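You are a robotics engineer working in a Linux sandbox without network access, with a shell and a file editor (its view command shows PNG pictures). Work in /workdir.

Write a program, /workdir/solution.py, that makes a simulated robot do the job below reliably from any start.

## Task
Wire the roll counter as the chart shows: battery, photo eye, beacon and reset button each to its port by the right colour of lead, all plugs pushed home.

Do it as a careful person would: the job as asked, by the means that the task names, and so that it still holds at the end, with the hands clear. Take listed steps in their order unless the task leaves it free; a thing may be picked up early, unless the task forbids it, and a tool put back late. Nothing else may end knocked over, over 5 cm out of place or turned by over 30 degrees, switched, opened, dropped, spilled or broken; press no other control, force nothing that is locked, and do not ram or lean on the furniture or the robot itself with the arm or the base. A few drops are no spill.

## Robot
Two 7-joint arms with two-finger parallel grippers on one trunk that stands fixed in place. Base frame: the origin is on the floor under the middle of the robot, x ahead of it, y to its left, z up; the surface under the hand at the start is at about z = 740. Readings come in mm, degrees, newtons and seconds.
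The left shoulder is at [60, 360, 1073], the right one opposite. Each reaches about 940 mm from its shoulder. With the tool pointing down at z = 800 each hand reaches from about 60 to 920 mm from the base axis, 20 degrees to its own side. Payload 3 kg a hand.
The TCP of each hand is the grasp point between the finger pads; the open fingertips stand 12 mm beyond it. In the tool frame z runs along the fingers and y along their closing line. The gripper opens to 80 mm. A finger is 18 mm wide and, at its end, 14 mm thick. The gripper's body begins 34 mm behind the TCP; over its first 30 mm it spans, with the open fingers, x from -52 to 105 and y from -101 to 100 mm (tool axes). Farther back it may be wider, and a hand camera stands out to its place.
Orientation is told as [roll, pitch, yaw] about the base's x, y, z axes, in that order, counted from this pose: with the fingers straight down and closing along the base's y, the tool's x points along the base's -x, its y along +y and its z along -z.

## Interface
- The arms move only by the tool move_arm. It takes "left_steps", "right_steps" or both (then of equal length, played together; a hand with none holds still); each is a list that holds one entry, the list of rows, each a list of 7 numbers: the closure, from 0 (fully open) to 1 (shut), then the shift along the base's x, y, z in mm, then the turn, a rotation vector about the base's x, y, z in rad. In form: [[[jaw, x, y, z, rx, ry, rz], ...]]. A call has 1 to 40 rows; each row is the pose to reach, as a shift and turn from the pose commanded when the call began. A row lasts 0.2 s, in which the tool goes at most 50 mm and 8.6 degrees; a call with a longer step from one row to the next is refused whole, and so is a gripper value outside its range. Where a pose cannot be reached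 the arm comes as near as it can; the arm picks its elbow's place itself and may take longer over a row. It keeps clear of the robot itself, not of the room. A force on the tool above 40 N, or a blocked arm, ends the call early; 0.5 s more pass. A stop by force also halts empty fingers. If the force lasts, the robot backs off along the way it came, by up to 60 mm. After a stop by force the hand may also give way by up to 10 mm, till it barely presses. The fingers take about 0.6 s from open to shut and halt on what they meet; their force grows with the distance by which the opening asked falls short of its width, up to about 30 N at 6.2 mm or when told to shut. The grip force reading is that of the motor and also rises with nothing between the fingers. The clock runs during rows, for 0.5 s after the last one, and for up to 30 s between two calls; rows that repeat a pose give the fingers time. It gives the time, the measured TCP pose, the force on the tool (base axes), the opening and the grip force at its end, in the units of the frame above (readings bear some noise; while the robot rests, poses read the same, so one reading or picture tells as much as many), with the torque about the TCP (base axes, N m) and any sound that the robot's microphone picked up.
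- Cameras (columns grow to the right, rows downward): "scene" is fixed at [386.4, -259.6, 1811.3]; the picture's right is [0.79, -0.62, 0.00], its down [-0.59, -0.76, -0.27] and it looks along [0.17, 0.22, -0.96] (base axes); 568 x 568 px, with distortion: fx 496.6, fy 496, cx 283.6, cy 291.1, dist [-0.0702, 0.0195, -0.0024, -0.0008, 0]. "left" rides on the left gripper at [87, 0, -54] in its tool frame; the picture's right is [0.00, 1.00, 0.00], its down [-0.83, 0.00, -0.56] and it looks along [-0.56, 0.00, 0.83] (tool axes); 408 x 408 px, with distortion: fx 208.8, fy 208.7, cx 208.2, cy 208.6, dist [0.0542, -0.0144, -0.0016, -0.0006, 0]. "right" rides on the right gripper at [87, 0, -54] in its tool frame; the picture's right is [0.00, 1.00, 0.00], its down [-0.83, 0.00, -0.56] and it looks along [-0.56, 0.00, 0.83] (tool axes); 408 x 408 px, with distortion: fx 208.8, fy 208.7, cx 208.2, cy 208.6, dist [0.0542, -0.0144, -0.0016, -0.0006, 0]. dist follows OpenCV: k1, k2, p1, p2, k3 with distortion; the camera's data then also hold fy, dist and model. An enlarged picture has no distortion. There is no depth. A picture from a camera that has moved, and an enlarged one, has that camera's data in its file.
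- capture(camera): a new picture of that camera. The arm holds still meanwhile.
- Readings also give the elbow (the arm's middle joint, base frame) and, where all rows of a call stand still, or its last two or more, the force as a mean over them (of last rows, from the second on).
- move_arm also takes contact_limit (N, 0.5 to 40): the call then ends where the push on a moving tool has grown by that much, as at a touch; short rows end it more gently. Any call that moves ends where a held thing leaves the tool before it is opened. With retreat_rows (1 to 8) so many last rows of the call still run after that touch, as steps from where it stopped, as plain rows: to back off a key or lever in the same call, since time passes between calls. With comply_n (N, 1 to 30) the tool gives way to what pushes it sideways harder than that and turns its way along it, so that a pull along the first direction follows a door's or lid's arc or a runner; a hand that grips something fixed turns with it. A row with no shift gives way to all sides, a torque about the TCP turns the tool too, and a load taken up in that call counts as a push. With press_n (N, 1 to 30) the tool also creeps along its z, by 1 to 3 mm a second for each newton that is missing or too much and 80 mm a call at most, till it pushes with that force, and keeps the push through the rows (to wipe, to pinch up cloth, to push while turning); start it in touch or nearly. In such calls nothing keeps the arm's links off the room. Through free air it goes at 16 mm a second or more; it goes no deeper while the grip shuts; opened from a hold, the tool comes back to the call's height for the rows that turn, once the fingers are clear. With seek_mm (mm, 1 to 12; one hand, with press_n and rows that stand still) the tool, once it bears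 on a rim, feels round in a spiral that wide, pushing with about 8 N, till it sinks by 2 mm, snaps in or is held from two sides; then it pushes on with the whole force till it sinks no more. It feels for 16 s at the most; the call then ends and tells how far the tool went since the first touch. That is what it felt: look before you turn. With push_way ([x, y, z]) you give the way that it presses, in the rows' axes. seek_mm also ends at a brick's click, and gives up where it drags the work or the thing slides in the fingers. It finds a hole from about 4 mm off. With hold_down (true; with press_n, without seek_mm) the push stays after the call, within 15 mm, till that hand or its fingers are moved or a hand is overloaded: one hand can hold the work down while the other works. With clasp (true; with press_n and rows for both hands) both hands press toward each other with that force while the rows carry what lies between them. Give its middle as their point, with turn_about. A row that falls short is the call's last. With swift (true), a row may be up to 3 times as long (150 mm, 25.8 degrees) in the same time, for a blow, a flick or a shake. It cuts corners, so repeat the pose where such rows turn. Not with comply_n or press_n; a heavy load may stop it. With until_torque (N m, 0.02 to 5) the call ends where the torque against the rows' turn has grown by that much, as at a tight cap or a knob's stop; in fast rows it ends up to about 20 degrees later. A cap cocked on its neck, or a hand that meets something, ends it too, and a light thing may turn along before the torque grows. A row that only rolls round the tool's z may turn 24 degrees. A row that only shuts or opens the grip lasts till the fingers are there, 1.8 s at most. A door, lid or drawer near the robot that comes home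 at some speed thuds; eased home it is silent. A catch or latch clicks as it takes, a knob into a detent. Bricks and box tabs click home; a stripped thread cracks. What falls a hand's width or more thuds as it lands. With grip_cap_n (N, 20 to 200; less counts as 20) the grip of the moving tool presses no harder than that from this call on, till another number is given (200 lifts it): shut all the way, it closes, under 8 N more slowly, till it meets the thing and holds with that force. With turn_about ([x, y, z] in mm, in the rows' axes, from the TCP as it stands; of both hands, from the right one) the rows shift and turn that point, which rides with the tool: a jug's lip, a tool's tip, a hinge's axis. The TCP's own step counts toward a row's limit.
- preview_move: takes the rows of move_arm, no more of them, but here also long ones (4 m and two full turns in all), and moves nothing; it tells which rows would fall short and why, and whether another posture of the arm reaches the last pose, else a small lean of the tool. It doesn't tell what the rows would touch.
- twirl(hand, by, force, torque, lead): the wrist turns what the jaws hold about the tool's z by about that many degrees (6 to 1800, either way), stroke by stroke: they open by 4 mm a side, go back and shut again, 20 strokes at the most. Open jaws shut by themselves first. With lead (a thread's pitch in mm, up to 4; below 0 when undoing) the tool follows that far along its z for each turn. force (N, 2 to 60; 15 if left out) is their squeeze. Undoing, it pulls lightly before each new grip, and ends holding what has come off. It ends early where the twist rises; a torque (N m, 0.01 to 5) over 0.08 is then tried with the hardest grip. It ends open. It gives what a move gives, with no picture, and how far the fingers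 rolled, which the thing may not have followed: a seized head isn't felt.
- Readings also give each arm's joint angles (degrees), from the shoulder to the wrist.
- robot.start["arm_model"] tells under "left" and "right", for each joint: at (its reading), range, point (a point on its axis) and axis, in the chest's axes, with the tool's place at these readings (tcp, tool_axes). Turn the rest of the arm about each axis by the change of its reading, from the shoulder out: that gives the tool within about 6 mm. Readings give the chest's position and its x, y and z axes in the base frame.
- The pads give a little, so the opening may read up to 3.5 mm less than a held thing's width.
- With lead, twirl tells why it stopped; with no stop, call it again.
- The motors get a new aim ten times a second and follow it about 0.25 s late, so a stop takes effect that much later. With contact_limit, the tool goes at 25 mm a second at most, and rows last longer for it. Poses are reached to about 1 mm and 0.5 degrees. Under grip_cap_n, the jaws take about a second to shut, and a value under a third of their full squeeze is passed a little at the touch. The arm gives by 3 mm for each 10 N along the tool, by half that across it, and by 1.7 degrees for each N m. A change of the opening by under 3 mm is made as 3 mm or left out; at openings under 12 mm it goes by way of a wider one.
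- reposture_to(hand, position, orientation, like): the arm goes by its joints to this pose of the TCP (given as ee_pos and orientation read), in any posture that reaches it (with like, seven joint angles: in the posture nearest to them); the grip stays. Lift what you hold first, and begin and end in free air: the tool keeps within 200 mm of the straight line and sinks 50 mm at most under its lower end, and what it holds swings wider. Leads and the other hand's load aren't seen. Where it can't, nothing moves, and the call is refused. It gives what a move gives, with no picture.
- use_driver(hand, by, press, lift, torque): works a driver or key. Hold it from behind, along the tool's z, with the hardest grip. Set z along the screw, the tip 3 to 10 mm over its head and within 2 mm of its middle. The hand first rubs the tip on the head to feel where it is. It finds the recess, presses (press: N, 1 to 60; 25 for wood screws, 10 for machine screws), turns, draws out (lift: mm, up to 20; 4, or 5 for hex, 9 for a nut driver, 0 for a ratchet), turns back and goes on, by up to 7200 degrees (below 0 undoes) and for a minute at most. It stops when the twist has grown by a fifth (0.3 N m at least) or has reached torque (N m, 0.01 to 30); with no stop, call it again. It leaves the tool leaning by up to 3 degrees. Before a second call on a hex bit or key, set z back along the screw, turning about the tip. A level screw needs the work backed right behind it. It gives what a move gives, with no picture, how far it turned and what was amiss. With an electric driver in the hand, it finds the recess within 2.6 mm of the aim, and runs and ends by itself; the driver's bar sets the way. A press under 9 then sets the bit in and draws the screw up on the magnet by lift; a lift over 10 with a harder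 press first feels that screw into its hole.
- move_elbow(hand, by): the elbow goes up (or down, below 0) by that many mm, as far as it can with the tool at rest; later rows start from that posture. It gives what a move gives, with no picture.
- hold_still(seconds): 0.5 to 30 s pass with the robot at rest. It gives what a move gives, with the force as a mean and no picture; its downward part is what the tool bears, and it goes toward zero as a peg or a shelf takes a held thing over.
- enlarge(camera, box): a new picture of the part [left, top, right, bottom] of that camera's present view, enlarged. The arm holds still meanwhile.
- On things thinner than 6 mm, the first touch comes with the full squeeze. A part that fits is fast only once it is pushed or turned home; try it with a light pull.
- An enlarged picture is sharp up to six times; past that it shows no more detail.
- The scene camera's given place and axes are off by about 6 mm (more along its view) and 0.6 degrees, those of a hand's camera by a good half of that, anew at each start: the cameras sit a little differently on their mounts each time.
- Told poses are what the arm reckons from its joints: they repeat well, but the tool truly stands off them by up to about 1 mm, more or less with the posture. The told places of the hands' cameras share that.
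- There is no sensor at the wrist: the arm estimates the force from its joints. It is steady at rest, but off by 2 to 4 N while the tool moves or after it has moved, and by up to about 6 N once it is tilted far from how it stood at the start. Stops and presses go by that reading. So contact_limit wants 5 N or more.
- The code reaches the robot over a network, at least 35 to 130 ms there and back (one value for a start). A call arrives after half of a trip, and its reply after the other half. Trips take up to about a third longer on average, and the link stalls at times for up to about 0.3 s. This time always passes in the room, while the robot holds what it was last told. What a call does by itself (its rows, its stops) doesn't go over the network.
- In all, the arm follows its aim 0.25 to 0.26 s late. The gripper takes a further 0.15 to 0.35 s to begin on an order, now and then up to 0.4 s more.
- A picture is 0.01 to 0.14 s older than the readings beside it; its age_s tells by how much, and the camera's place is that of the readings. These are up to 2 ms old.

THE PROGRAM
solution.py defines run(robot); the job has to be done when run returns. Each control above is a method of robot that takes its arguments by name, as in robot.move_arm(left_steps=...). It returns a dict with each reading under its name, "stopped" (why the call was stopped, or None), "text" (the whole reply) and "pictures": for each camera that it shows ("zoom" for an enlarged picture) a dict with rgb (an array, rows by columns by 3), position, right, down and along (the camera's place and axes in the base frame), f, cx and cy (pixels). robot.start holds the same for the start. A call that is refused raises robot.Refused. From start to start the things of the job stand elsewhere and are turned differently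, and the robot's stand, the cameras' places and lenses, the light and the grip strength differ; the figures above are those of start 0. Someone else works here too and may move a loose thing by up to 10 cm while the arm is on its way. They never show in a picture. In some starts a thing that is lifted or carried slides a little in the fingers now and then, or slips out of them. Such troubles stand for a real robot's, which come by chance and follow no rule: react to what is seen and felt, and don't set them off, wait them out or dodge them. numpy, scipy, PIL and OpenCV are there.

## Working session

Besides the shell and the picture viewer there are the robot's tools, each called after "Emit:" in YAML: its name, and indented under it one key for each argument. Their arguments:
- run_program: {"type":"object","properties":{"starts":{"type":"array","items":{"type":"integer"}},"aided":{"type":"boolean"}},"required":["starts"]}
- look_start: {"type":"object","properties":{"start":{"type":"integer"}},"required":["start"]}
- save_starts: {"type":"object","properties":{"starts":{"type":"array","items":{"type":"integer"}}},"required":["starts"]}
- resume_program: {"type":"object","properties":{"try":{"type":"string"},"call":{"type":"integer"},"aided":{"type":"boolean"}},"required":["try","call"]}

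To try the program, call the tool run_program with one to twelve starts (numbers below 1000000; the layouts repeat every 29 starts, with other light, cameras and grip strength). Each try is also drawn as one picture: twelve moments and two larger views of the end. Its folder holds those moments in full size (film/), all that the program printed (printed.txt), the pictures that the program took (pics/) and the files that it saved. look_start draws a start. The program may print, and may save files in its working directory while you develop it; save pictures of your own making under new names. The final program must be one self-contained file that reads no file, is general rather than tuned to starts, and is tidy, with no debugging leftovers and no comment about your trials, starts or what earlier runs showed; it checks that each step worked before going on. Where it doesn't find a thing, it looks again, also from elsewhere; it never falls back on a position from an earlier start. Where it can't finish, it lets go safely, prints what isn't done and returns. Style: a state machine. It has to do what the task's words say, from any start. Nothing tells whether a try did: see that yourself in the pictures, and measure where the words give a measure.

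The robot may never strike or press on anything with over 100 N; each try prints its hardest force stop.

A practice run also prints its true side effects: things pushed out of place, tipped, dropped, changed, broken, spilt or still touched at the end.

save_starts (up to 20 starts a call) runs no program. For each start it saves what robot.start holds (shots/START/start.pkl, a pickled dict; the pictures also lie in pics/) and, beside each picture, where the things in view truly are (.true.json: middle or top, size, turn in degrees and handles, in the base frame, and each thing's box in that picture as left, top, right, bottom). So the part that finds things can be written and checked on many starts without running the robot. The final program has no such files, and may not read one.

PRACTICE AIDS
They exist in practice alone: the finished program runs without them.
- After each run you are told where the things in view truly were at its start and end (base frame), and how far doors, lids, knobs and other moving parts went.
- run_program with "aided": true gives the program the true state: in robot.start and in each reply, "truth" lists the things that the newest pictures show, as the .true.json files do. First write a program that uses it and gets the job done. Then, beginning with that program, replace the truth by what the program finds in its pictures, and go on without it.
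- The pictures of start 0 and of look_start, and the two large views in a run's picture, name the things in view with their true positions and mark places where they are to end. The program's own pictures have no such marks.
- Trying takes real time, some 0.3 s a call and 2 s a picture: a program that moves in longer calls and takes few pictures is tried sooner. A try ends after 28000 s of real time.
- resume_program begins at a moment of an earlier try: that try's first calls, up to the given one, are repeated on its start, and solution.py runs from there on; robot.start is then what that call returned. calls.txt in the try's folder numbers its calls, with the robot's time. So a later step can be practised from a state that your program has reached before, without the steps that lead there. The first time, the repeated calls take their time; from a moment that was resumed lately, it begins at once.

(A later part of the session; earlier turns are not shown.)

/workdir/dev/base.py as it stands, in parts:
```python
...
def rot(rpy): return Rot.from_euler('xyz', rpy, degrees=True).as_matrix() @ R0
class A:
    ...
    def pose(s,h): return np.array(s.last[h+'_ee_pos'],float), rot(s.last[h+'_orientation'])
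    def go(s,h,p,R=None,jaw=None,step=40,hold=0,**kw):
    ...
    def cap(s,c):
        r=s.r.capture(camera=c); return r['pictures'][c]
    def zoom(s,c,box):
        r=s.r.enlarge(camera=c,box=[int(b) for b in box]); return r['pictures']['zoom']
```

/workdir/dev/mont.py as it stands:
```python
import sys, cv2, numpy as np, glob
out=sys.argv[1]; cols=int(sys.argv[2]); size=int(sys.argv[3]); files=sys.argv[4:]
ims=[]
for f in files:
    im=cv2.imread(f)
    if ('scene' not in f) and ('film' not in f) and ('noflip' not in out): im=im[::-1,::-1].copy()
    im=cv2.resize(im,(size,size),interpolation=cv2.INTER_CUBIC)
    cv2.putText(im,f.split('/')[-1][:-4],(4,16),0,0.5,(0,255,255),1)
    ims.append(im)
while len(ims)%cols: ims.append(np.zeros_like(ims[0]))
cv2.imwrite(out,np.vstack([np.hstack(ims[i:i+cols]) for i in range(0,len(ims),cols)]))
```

View /workdir/view/a.png

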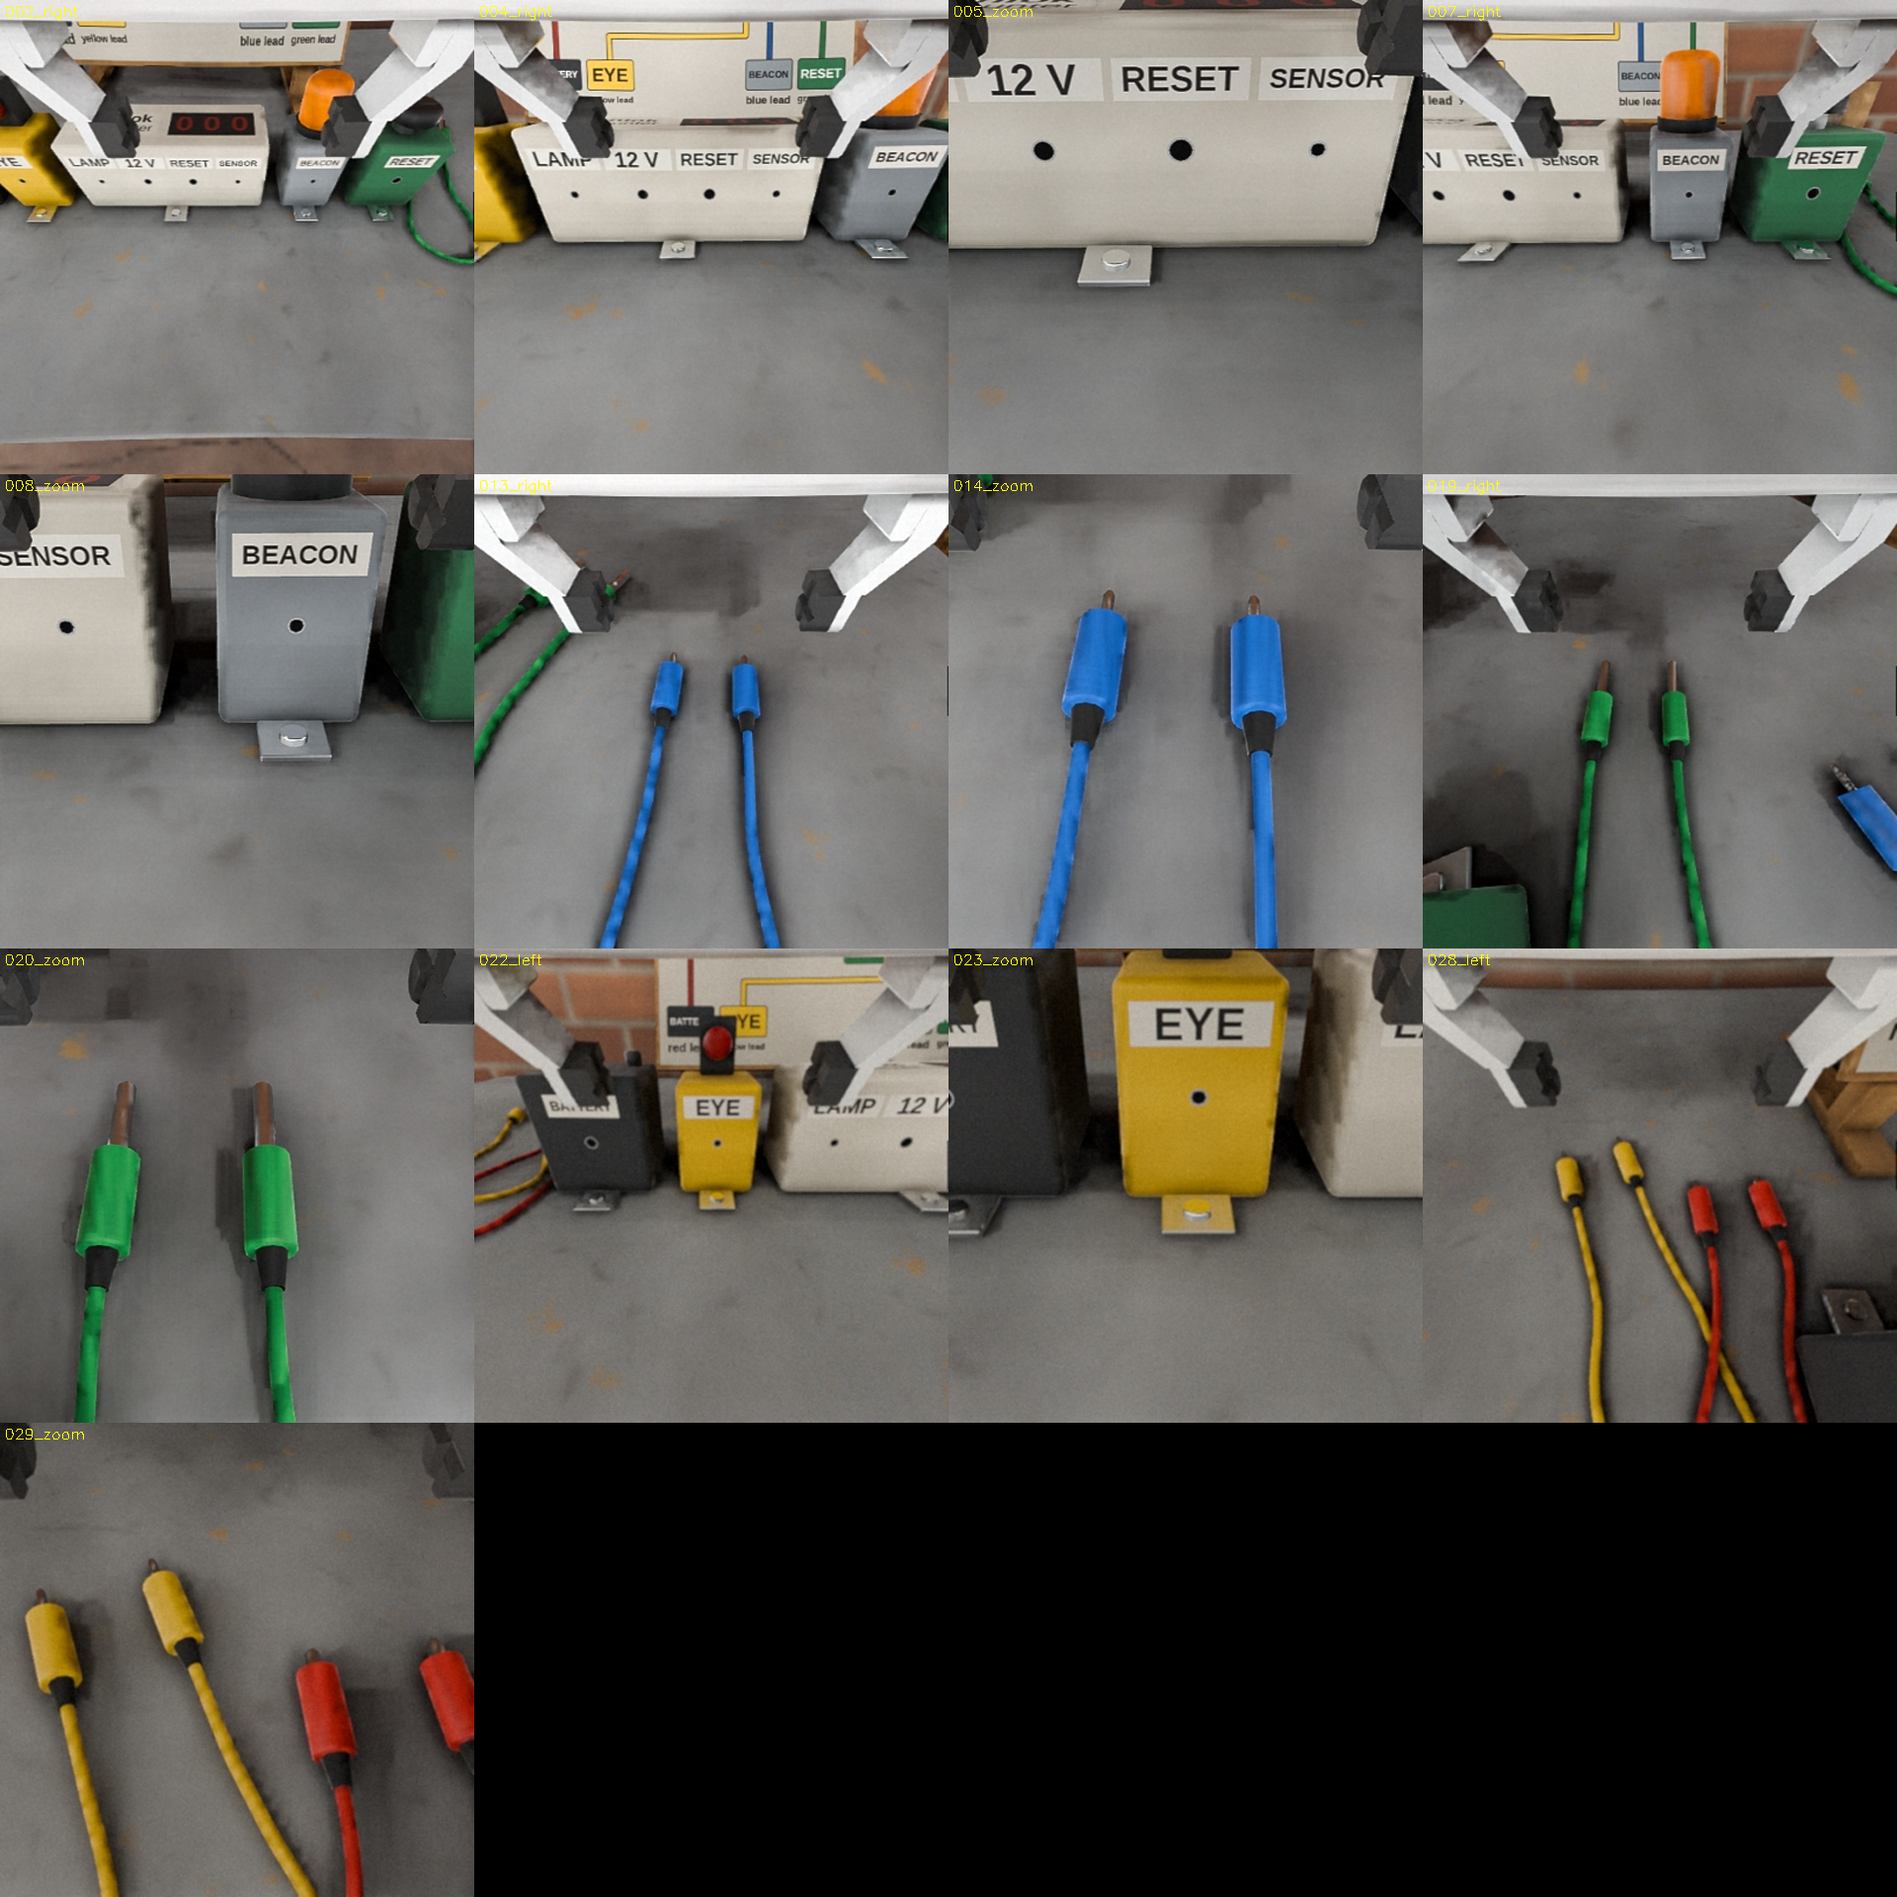

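```bash
cd /workdir && cat > dev/cam.py <<'EOF'
import numpy as np, cv2, json
class Cam:
    def __init__(s,d):
        s.p=np.array(d['position'],float)
        R=np.array([d['right'],d['down'],d['along']],float).T
        u,_,vt=np.linalg.svd(R); s.R=u@vt
        s.K=np.array([[d['f'],0,d['cx']],[0,d.get('fy',d['f']),d['cy']],[0,0,1.]])
        s.D=np.array(d.get('dist',[0,0,0,0,0]),float)
        s.rgb=d.get('rgb')
    def ray(s,uv):
        n=cv2.undistortPoints(np.array(uv,float).reshape(-1,1,2),s.K,s.D).reshape(-1,2)
        r=np.c_[n,np.ones(len(n))]@s.R.T
        return r/np.linalg.norm(r,axis=1,keepdims=True)
    def proj(s,P):
        q=(np.array(P,float).reshape(-1,3)-s.p)@s.R
        return cv2.projectPoints(q,np.zeros(3),np.zeros(3),s.K,s.D)[0].reshape(-1,2)
    def plane(s,uv,n,d):
        r=s.ray(uv); n=np.array(n,float)
        t=(d-s.p@n)/(r@n); return s.p+r*t[:,None]
def load(f):
    d=json.load(open(f+'.json')); d['rgb']=cv2.imread(f+'.png')[...,::-1].copy(); return Cam(d)
def tri(obs):
    A=np.zeros((3,3));b=np.zeros(3)
    for c,uv in obs:
        r=c.ray(uv)[0];M=np.eye(3)-np.outer(r,r);A+=M;b+=M@c.p
    return np.linalg.solve(A,b)
EOF
cat > dev/t1.py <<'EOF'
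import sys; sys.path.insert(0,'dev')
from cam import *
D='runs/004_start0/pics/'
c={k:load(D+k) for k in ['002_right','004_right','005_zoom','007_right','008_zoom','022_left','023_zoom','014_zoom','020_zoom','029_zoom']}
def m(x,y): # montage px -> original px
    return [(480-(x%480)-0.5)*408/480-0.5+0.5*408/480*0,(480-(y%480)-0.5)*408/480-0.5]
for n,o in dict(sensor=[('002_right',240,184),('004_right',785,196),('005_zoom',1333,151),('007_right',1596,198),('008_zoom',67,634)],
   reset=[('002_right',195,184),('004_right',718,196),('005_zoom',1195,152),('007_right',1527,198)],
   v12=[('002_right',150,184),('004_right',650,197),('005_zoom',1056,152),('007_right',1456,198)],
   lamp=[('002_right',104,184),('004_right',582,197)],
   beacon=[('002_right',317,183),('004_right',902,195),('007_right',1709,197),('008_zoom',300,633)],
   rst=[('002_right',402,182),('007_right',1834,195)]).items():
    print(n,tri([(c[k],m(x,y)) for k,x,y in o]).round(1))
EOF
python3 dev/t1.py
```

```text
sensor [711.5 -66.9 779.4]
reset [710.6 -22.3 779.8]
v12 [710.4  22.3 779.6]
lamp [707.9  65.3 780.7]
beacon [ 711.7 -142.4  779.5]
rst [ 709.6 -222.   781.2]
```

```bash
cd /workdir && cat dev/base.py > solution.py; cat >> solution.py <<'EOF'
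def run(robot):
    a=A(robot)
    a.go('right',[500,-150,950])
    a.go('left',[460,150,990],rot([0,-56,-90]))
    a.cap('left')
    a.zoom('left',[124,124,284,284])
    a.go('right',[500,-150,950],rot([0,0,90]),jaw=0.8,hold=3)
    a.zoom('left',[104,104,304,304])
    a.zoom('left',[170,160,240,230])
    a.go('right',[500,-150,950],rot([0,0,0]))
    a.zoom('left',[170,160,240,230])
    a.go('right',[500,-300,1000],rot([0,0,0]),jaw=0)
    a.go('left',[600,400,950],rot([0,-30,-90]))
    a.go('left',[750,420,880],rot([0,-40,-90]))
    a.cap('left')
    a.zoom('left',[124,104,284,264])
    a.go('left',[700,250,1000],rot([0,0,0]))
    a.go('left',[680,150,1000],rot([0,34,0]))
    a.cap('left')
    a.zoom('left',[104,144,304,344])
    a.go('left',[600,300,1000],rot([0,0,0]))
    a.go('right',[680,-150,1000],rot([0,34,0]))
    a.cap('right')
    a.zoom('right',[104,144,304,344])
    a.go('right',[600,-400,950],rot([0,-30,90]))
    a.go('right',[750,-420,880],rot([0,-40,90]))
    a.cap('right')
    a.zoom('right',[124,104,284,264])
    a.go('right',[700,-420,900],rot([0,0,0]))
    a.go('right',[650,-426,800],rot([0,34,0]))
    a.cap('right')
    a.zoom('right',[144,194,264,314])
EOF
```

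```text
(no output)
```

Emit:
run_program:
  starts: [0]

```text
start 0: the program ran to its end; ended at 37 s after 30 calls; force stops 0; side effects: none; picture: runs/005_start0/film.png
truly, at the start (base frame, mm): blue lead middle [622.0, -419.0, 743.0]; blue plug middle [739.0, -404.0, 747.0], turned -94.0 degrees; blue plug middle [736.0, -448.0, 747.0], turned -94.0 degrees; red lead middle [738.0, 289.0, 744.0]; red plug middle [848.0, 299.0, 747.0], turned -85.0 degrees; red plug middle [852.0, 255.0, 747.0], turned -85.0 degrees; green lead middle [719.0, -290.0, 743.0]; green plug middle [845.0, -308.0, 747.0], turned -112.0 degrees; green plug middle [828.0, -349.0, 747.0], turned -112.0 degrees; yellow lead middle [775.0, 331.0, 743.0]; yellow plug middle [876.0, 392.0, 747.0], turned -69.0 degrees; yellow plug middle [891.0, 351.0, 747.0], turned -69.0 degrees
truly, at the end (base frame, mm): blue lead middle [622.0, -419.0, 743.0]; blue plug middle [739.0, -404.0, 747.0], turned -94.0 degrees; blue plug middle [736.0, -448.0, 747.0], turned -94.0 degrees; red lead middle [738.0, 289.0, 744.0]; red plug middle [848.0, 299.0, 747.0], turned -85.0 degrees; red plug middle [852.0, 255.0, 747.0], turned -85.0 degrees; green lead middle [719.0, -290.0, 743.0]; yellow lead middle [775.0, 331.0, 743.0]; yellow plug middle [876.0, 392.0, 747.0], turned -69.0 degrees; yellow plug middle [891.0, 351.0, 747.0], turned -69.0 degrees
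right go [ 500. -150.  950.] -> [499.4, -150.2, 949.8] [0.0, 0.0, 0.0] F [0.5, 0.3, 1.1] w 80.2 t 1.7 None []
left go [460. 150. 990.] -> [459.8, 150.6, 990.1] [0.1, -56.1, -90.1] F [0.3, 1.9, 2.6] w 80.2 t 5.1 None []
right go [ 500. -150.  950.] -> [499.7, -149.9, 949.6] [-0.1, -0.2, 90.0] F [0.7, 2.2, 2.6] w 15.6 t 9.0 None []
right go [ 500. -150.  950.] -> [499.4, -149.8, 949.9] [-0.1, -0.1, 0.0] F [1.3, 1.1, 0.7] w 15.6 t 12.3 None []
right go [ 500. -300. 1000.] -> [500.2, -300.5, 1000.0] [0.4, 0.0, -0.1] F [1.1, 1.4, 1.0] w 79.8 t 13.7 None []
left go [600. 400. 950.] -> [599.6, 400.8, 950.4] [-0.4, -30.2, -89.7] F [0.0, 2.2, 2.2] w 80.2 t 15.8 None []
left go [750. 420. 880.] -> [749.7, 420.1, 879.6] [-0.1, -39.9, -89.7] F [-0.7, 0.0, 3.6] w 80.2 t 17.6 None []
left go [ 700.  250. 1000.] -> [700.3, 250.1, 1000.3] [-0.1, 0.1, 0.1] F [-0.6, 1.9, 0.7] w 80.2 t 21.1 None []
left go [ 680.  150. 1000.] -> [680.3, 150.1, 999.9] [0.2, 33.8, 0.1] F [-1.3, 1.3, 4.4] w 80.2 t 22.8 None []
left go [ 600.  300. 1000.] -> [599.7, 299.0, 999.8] [0.0, 0.1, -0.2] F [-1.7, -1.5, 2.8] w 80.2 t 24.6 None []
right go [ 680. -150. 1000.] -> [679.6, -150.2, 1000.3] [0.0, 33.9, -0.1] F [2.7, 0.1, 3.2] w 79.8 t 26.7 None []
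right go [ 600. -400.  950.] -> [599.8, -399.9, 950.1] [-0.3, -30.0, 90.2] F [1.8, -0.5, 3.0] w 79.8 t 30.6 None []
right go [ 750. -420.  880.] -> [749.2, -420.2, 880.0] [-0.2, -39.9, 90.2] F [0.2, -1.8, 2.4] w 79.8 t 32.1 None []
right go [ 700. -420.  900.] -> [699.8, -420.6, 900.5] [0.1, -0.2, -0.3] F [1.8, 1.6, 2.2] w 79.8 t 35.4 None []
right go [ 650. -426.  800.] -> [648.9, -426.1, 800.3] [-0.2, 34.2, -0.2] F [3.0, 0.4, 5.3] w 79.8 t 37.1 None []
```

```bash
cd /workdir && python3 dev/mont.py view/a.png 4 408 $(ls runs/005_start0/pics/*.png | grep -v 000_)
```

```text
(no output)
```

View /workdir/view/a.png

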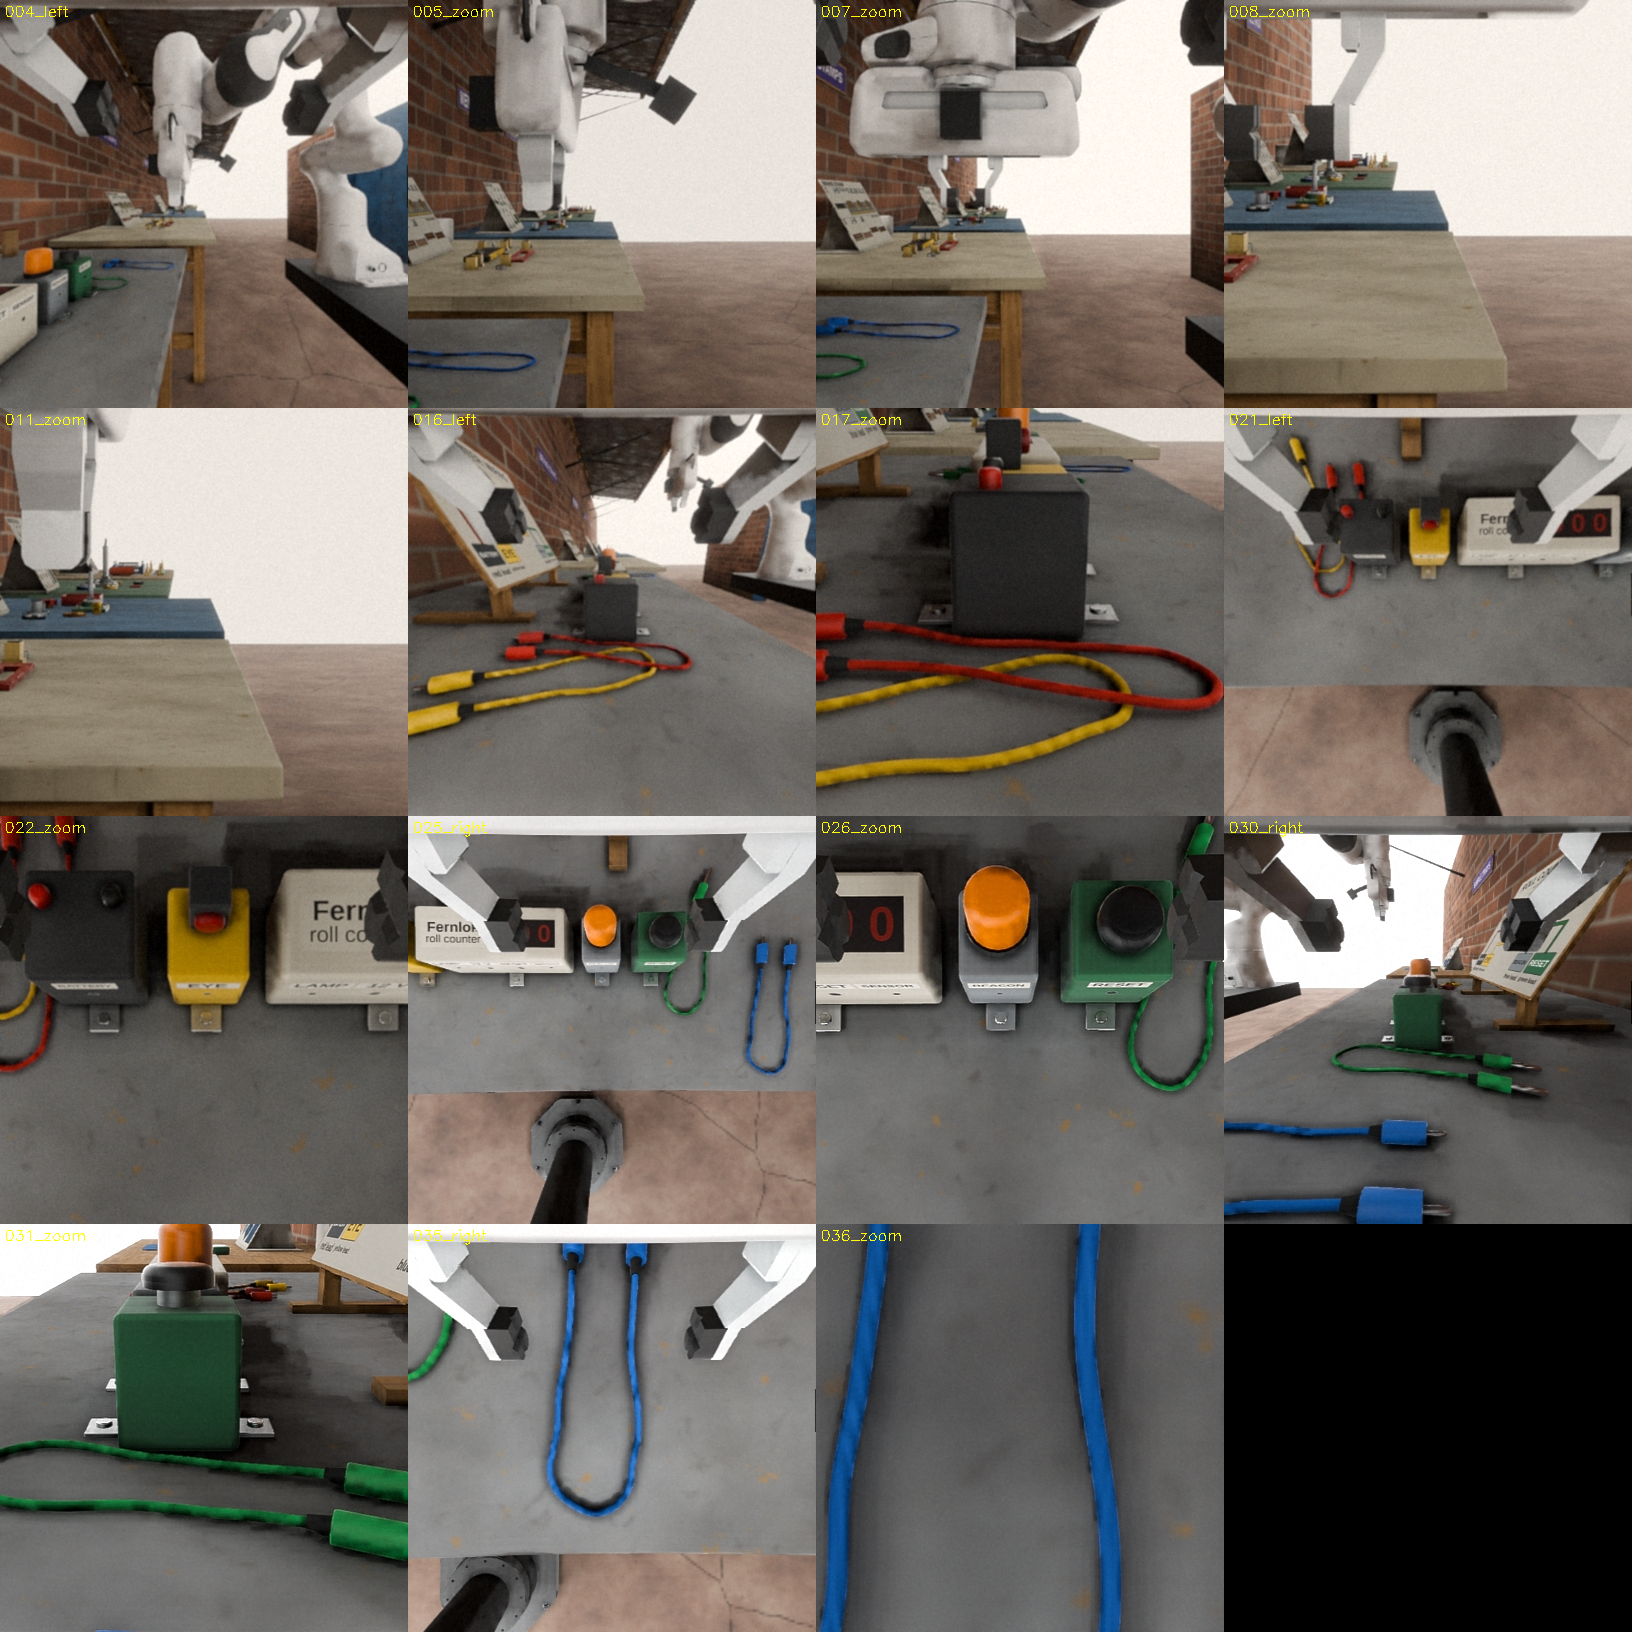

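```bash
cd /workdir && cat > dev/rect.py <<'EOF'
import sys; sys.path.insert(0,'dev')
from cam import *
def rect(c,O,U,V,ur,vr,s,grid=10):
    # picture resampled on the plane O+u*U+v*V ; u to the right, v up
    us=np.arange(ur[0],ur[1],1/s); vs=np.arange(vr[1],vr[0],-1/s)
    uu,vv=np.meshgrid(us,vs)
    P=np.array(O,float)+uu[...,None]*np.array(U,float)+vv[...,None]*np.array(V,float)
    q=c.proj(P.reshape(-1,3)).reshape(*uu.shape,2).astype(np.float32)
    im=cv2.remap(c.rgb,q[...,0],q[...,1],cv2.INTER_CUBIC)
    im=(255*(im/255.)**0.7).astype(np.uint8)
    o=im.copy()
    for u in range(int(np.ceil(ur[0]/grid))*grid,ur[1],grid):
        x=int((u-ur[0])*s); cv2.line(o,(x,0),(x,im.shape[0]),(0,255,255),1)
    for v in range(int(np.ceil(vr[0]/grid))*grid,vr[1],grid):
        y=int((vr[1]-v)*s); cv2.line(o,(0,y),(im.shape[1],y),(0,255,255),1)
    im=cv2.addWeighted(im,.75,o,.25,0)
    for u in range(int(np.ceil(ur[0]/grid/2))*grid*2,ur[1],grid*2):
        cv2.putText(im,str(u),(int((u-ur[0])*s)-8,12),0,0.4,(255,0,255),1)
    for v in range(int(np.ceil(vr[0]/grid/2))*grid*2,vr[1],grid*2):
        cv2.putText(im,str(v),(0,int((vr[1]-v)*s)+4),0,0.4,(255,0,255),1)
    return im
def save(f,ims):
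    H=max(i.shape[0] for i in ims)
    cv2.imwrite(f,np.hstack([np.pad(i,((0,H-i.shape[0]),(0,4),(0,0))) for i in ims])[...,::-1])
EOF
cat > dev/t2.py <<'EOF'
import sys; sys.path.insert(0,'dev')
from rect import *
D='runs/005_start0/pics/'
a=rect(load(D+'005_zoom'),[499.4,-150.2,949.8],[-1,0,0],[0,0,1],(-80,130),(-20,140),4)
b=rect(load(D+'007_zoom'),[499.7,-149.9,949.6],[-1,0,0],[0,0,1],(-120,120),(-20,140),4)
save('view/a.png',[a,b])
a=rect(load(D+'008_zoom'),[499.7,-149.9,949.6],[-1,0,0],[0,0,1],(-20,50),(-20,40),8,5)
b=rect(load(D+'011_zoom'),[499.4,-149.8+21,949.9],[-1,0,0],[0,0,1],(-20,50),(-20,40),8,5)
c=rect(load(D+'031_zoom'),[711,-256,740],[1,0,0],[0,0,1],(-30,110),(-5,130),4,10)
save('view/b.png',[a,b,c])
EOF
python3 dev/t2.py
```

```text
(no output)
```

View /workdir/view/a.png

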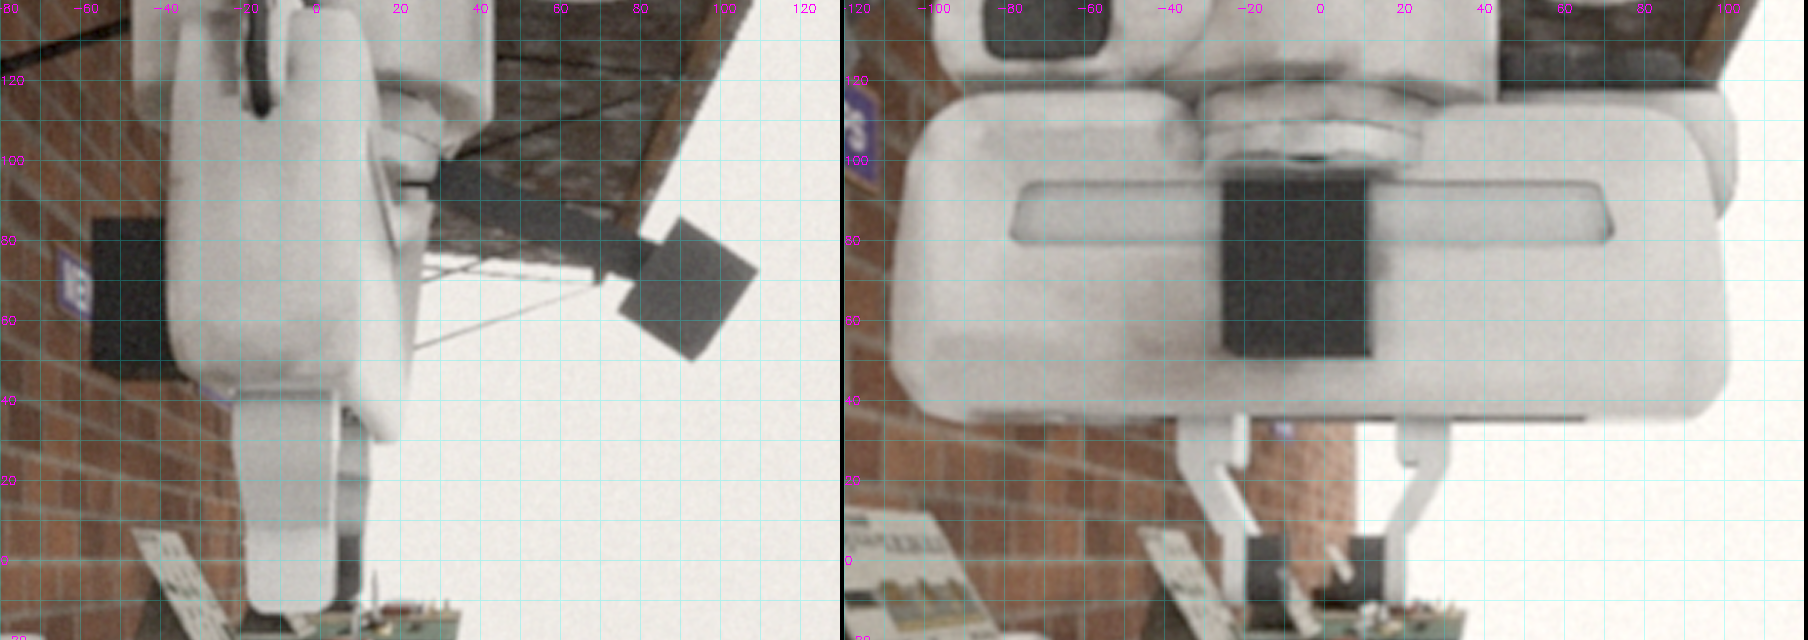

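View /workdir/view/b.png

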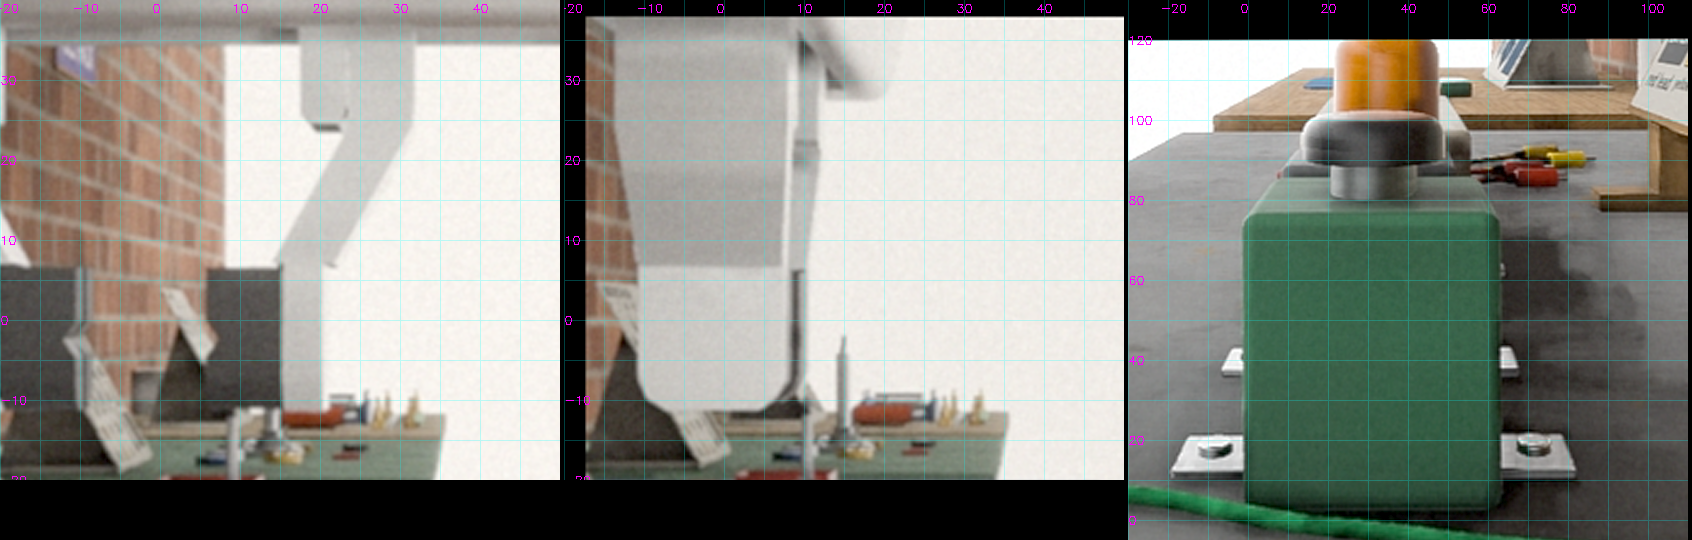

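```bash
cd /workdir && cat > dev/t2.py <<'EOF'
import sys; sys.path.insert(0,'dev')
from rect import *
D='runs/004_start0/pics/'; E='runs/005_start0/pics/'
a=rect(load(D+'022_left'),[711,0,740],[0,-1,0],[0,0,1],(-270,-40),(-5,130),3)
b=rect(load(D+'007_right'),[711,0,740],[0,-1,0],[0,0,1],(0,280),(-5,130),3)
c=rect(load(E+'022_zoom'),[711,0,815],[0,-1,0],[1,0,0],(-270,-40),(-25,110),3)
d=rect(load(E+'026_zoom'),[711,0,815],[0,-1,0],[1,0,0],(0,280),(-25,110),3)
cv2.imwrite('view/a.png',np.vstack([np.hstack([a,b]),np.hstack([c,d])])[...,::-1])
a=rect(load(E+'017_zoom'),[711,143,740],[-1,0,0],[0,0,1],(-100,30),(0,130),4)
b=rect(load(E+'030_right'),[711,-143,740],[1,0,0],[0,0,1],(-30,100),(0,130),4)
c=rect(load(D+'014_zoom'),[736,-448,747],[1,0,0],[0,1,0],(-50,40),(-20,65),6,5)
save('view/b.png',[a,b,c])
EOF
python3 dev/t2.py
```

```text
(no output)
```

View /workdir/view/a.png

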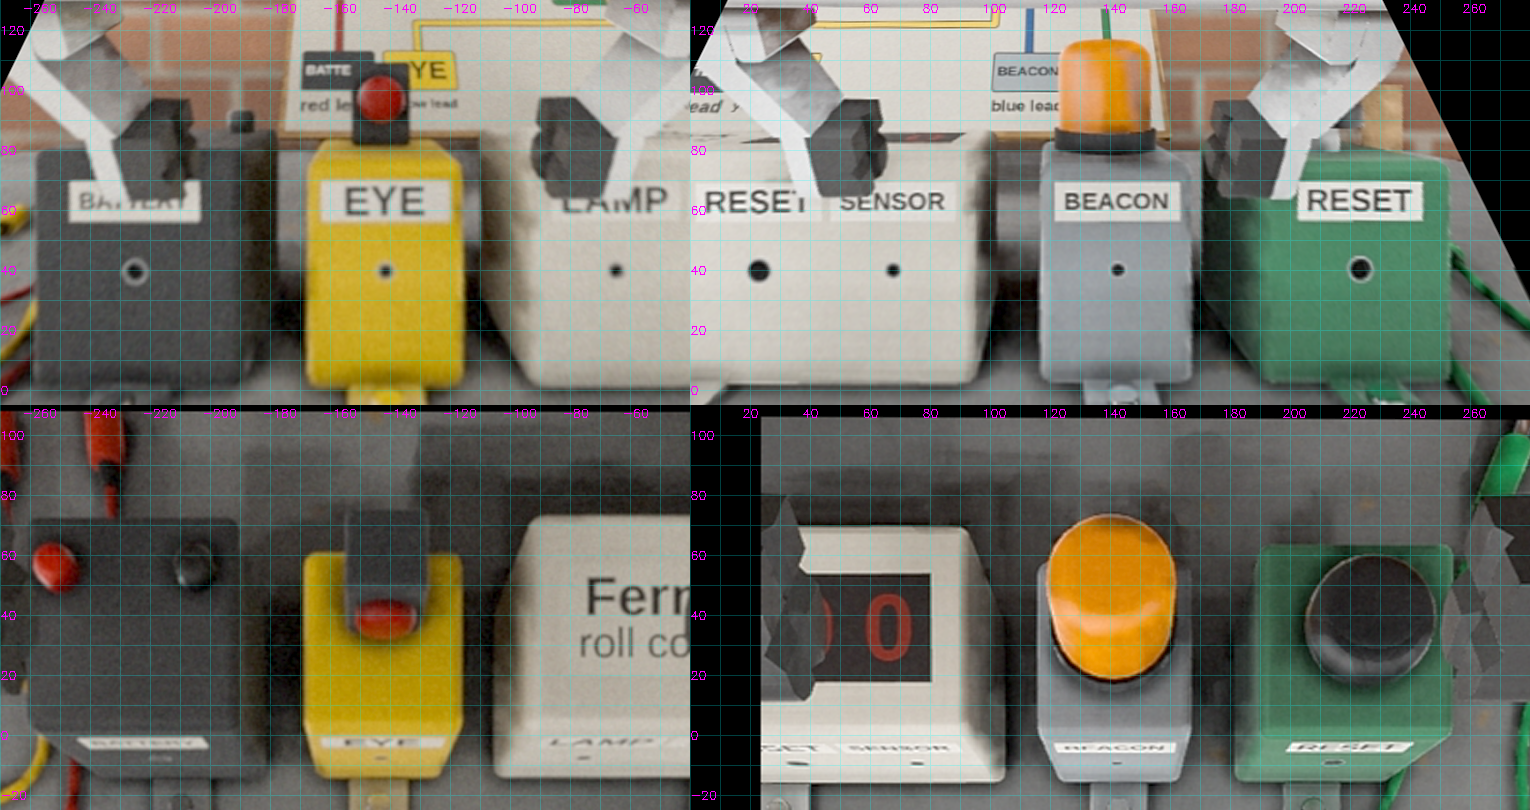

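View /workdir/view/b.png

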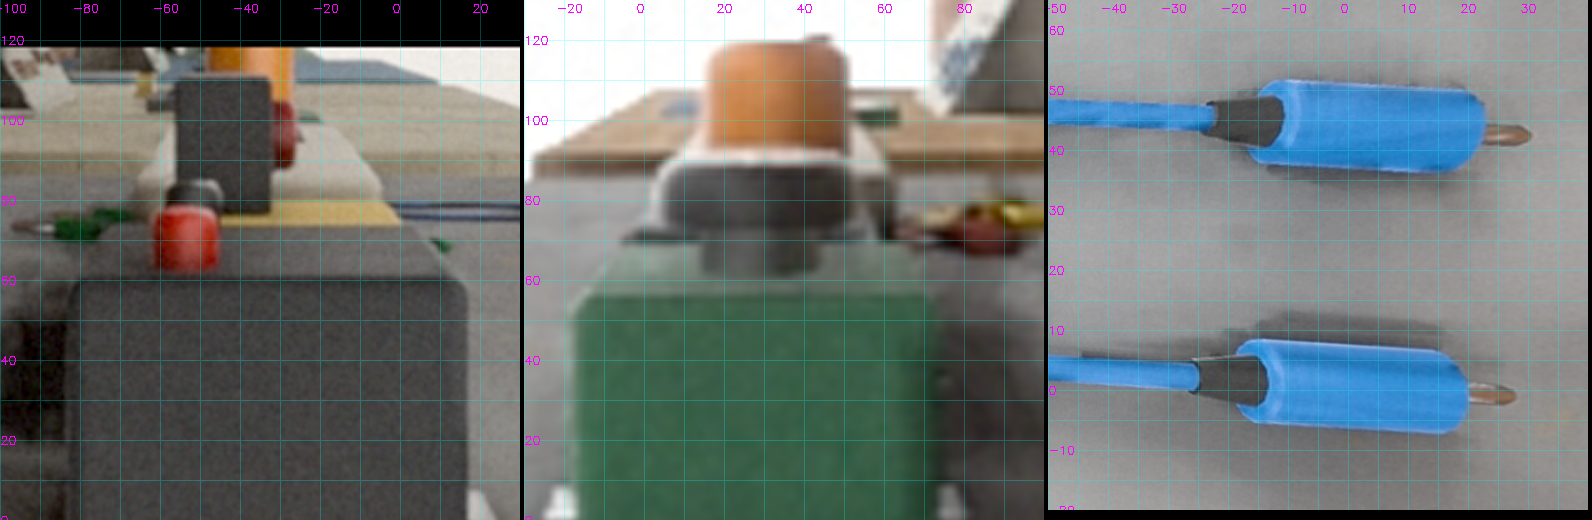

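```bash
cd /workdir && cat >> dev/base.py <<'EOF'
def proj(pic,P):
    R=np.array([pic['right'],pic['down'],pic['along']]); q=R@(np.array(P,float)-pic['position'])
    return np.array([pic['cx']+pic['f']*q[0]/q[2],pic['cy']+pic['f']*q[1]/q[2]])
def campose(a,h):
    p,R=a.pose(h)
    return dict(position=p+R@[87,0,-54],right=R@[0,1,0],down=R@[-.826,0,-.563],along=R@[-.563,0,.826],f=208.8,cx=208.2,cy=208.6)
def zoomat(a,h,P,half=34):
    u,v=proj(campose(a,h),P)
    return a.zoom(h,[u-half,v-half,u+half,v+half])
def truth(L,name):
    for t in L.get('truth',[]):
        if name in t['name']: print('   TRUTH',t)
EOF
cat dev/base.py > solution.py; cat >> solution.py <<'EOF'
def run(robot):
    a=A(robot)
    print(robot.start['truth'] if not isinstance(robot.start['truth'],list) else 'list')
    yaw=-4; d=np.array([np.cos(np.radians(yaw)),np.sin(np.radians(yaw)),0])
    sh=np.array([739,-404,747.])+13*d
    G=sh-24*d+[0,0,8]
    R=rot([0,-25,yaw])
    a.go('left',[660,60,900],rot([0,-30,-90]))
    a.go('left',[660,60,820],rot([0,-30,-90]))
    a.go('right',G+[0,0,120],R,jaw=0.6)
    a.go('right',G+[0,0,20],R)
    a.cap('right')
    a.go('right',G,R,contact_limit=8)
    a.cap('right')
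    L=a.go('right',G,R,jaw=1,hold=2); print(L['text'])
    a.cap('right')
    a.go('right',G+[0,0,60],R)
    a.cap('right')
    zoomat(a,'right',a.pose('right')[0]+[8,0,-8])
    r=robot.capture(camera='scene'); print(r['truth'])
    S=np.array([711.7,-142.4,779.7]); R=rot([0,-25,0])
    T=S+[-24,0,8]
    a.go('right',[640,-330,830],R)
    a.go('right',T+[-40,0,20],R)
    a.cap('right')
    r=robot.capture(camera='scene'); print(r['truth'])
    a.go('right',T+[-19,0,0],R)
    a.cap('right'); a.cap('left')
    zoomat(a,'left',S+[-20,0,0])
    L=a.go('right',T+[-10,0,0],R,contact_limit=6); print(L['text'])
    zoomat(a,'left',S+[-20,0,0])
    L=robot.move_arm(right_steps=[[[1,0,0,0,0,0,0]]*5],press_n=22,seek_mm=4,push_way=[1,0,0]); print(L['text']); a.last=L; a.cmd['right']=a.pose('right')
    zoomat(a,'left',S+[-20,0,0])
    L=a.go('right',a.cmd['right'][0],jaw=0.7,hold=2); print(L['text'])
    zoomat(a,'left',S+[-20,0,0])
    a.go('right',a.cmd['right'][0]+[-10,0,60])
    zoomat(a,'left',S+[-20,0,0])
    a.cap('right')
    a.go('right',[550,-300,1000],rot([0,0,0]),jaw=0)
    r=robot.capture(camera='right'); print(r['truth'])
    r=robot.capture(camera='scene'); print(r['truth'])
EOF
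```

```text
(no output)
```

Emit:
run_program:
  starts: [0]
  aided: true

```text
start 0: the program ran to its end; ended at 27 s after 33 calls; force stops 1, the hardest at 40 N; side effects: none; picture: runs/006_start0/film.png
truly, at the start (base frame, mm): blue lead middle [622.0, -419.0, 743.0]; blue plug middle [739.0, -404.0, 747.0], turned -94.0 degrees; blue plug middle [736.0, -448.0, 747.0], turned -94.0 degrees; red lead middle [738.0, 289.0, 744.0]; red plug middle [848.0, 299.0, 747.0], turned -85.0 degrees; red plug middle [852.0, 255.0, 747.0], turned -85.0 degrees; green lead middle [719.0, -290.0, 743.0]; green plug middle [845.0, -308.0, 747.0], turned -112.0 degrees; green plug middle [828.0, -349.0, 747.0], turned -112.0 degrees; yellow lead middle [775.0, 331.0, 743.0]; yellow plug middle [876.0, 392.0, 747.0], turned -69.0 degrees; yellow plug middle [891.0, 351.0, 747.0], turned -69.0 degrees
truly, at the end (base frame, mm): blue lead middle [572.0, -207.0, 752.0]; blue plug middle [697.0, -143.0, 780.0], turned -90.0 degrees; blue plug middle [644.0, -341.0, 747.0], turned -138.0 degrees; red lead middle [738.0, 289.0, 744.0]; red plug middle [848.0, 299.0, 747.0], turned -85.0 degrees; red plug middle [852.0, 255.0, 747.0], turned -85.0 degrees; green lead middle [719.0, -290.0, 743.0]; green plug middle [845.0, -308.0, 747.0], turned -112.0 degrees; green plug middle [828.0, -349.0, 747.0], turned -112.0 degrees; yellow lead middle [775.0, 331.0, 743.0]; yellow plug middle [876.0, 392.0, 747.0], turned -69.0 degrees; yellow plug middle [891.0, 351.0, 747.0], turned -69.0 degrees
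tilt': 90, 'foot_top_z': [740.0, 754.0]}, {'name': 'green plug', 'centre': [828.0, -349.0, 747.0], 'size': [14.0, 14.0, 70.0], 'yaw': -112.0, 'tilt': 90, 'foot_top_z': [740.0, 754.0]}, {'name': 'yellow lead', 'centre': [775.0, 331.0, 743.0], 'corners': [[702.0, 327.0, 742.0], [717.0, 284.0, 742.0], [868.0, 343.0, 747.0], [852.0, 384.0, 747.0]], 'top_z': 747.0}, {'name': 'yellow plug', 'centre': [876.0, 392.0, 747.0], 'size': [14.0, 14.0, 54.0], 'yaw': -69.0, 'tilt': 90, 'foot_top_z': [740.0, 754.0]}, {'name': 'yellow plug', 'centre': [891.0, 351.0, 747.0], 'size': [14.0, 14.0, 54.0], 'yaw': -69.0, 'tilt': 90, 'foot_top_z': [740.0, 754.0]}]
[{'name': 'blue lead', 'centre': [572.0, -207.0, 752.0], 'corners': [[506.0, -214.0, 742.0], [627.0, -323.0, 747.0], [672.0, -143.0, 780.0], [524.0, -162.0, 747.0]], 'top_z': 780.0}, {'name': 'blue plug', 'centre': [697.0, -143.0, 780.0], 'size': [14.0, 14.0, 54.0], 'yaw': -90.0, 'tilt': 90, 'foot_top_z': [773.0, 787.0]}, {'name': 'blue plug', 'centre': [644.0, -341.0, 747.0], 'size': [14.0, 14.0, 54.0], 'yaw': -138.0, 'tilt': 90, 'foot_top_z': [740.0, 755.0]}, {'name': 'red lead', 'centre': [738.0, 289.0, 744.0], 'corners': [[664.0, 286.0, 742.0], [829.0, 253.0, 747.0], [825.0, 297.0, 747.0], [667.0, 322.0, 744.0]], 'top_z': 747.0}, {'name': 'red plug', 'centre': [848.0, 299.0, 747.0], 'size': [14.0, 14.0, 50.0], 'yaw': -85.0, 'tilt': 90, 'foot_top_z': [740.0, 754.0]}, {'name': 'red plug', 'centre': [852.0, 255.0, 747.0], 'size': [14.0, 14.0, 50.0], 'yaw': -85.0, 'tilt': 90, 'foot_top_z': [740.0, 754.0]}, {'name': 'green lead', 'centre': [719.0, -290.0, 743.0], 'corners': [[642.0, -292.0, 742.0], [798.0, -336.0, 747.0], [814.0, -295.0, 747.0], [660.0, -252.0, 742.0]], 'top_z': 747.0}, {'name': 'green plug', 'centre': [845.0, -308.0, 747.0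], 'size': [14.0, 14.0, 70.0], 'yaw': -112.0, 'tilt': 90, 'foot_top_z': [740.0, 754.0]}, {'name': 'green plug', 'centre': [828.0, -349.0, 747.0], 'size': [14.0, 14.0, 70.0], 'yaw': -112.0, 'tilt': 90, 'foot_top_z': [740.0, 754.0]}, {'name': 'yellow lead', 'centre': [775.0, 331.0, 743.0], 'corners': [[702.0, 327.0, 742.0], [717.0, 284.0, 742.0], [868.0, 343.0, 747.0], [852.0, 384.0, 747.0]], 'top_z': 747.0}, {'name': 'yellow plug', 'centre': [876.0, 392.0, 747.0], 'size': [14.0, 14.0, 54.0], 'yaw': -69.0, 'tilt': 90, 'foot_top_z': [740.0, 754.0]}, {'name': 'yellow plug', 'centre': [891.0, 351.0, 747.0], 'size': [14.0, 14.0, 54.0], 'yaw': -69.0, 'tilt': 90, 'foot_top_z': [740.0, 754.0]}]
```

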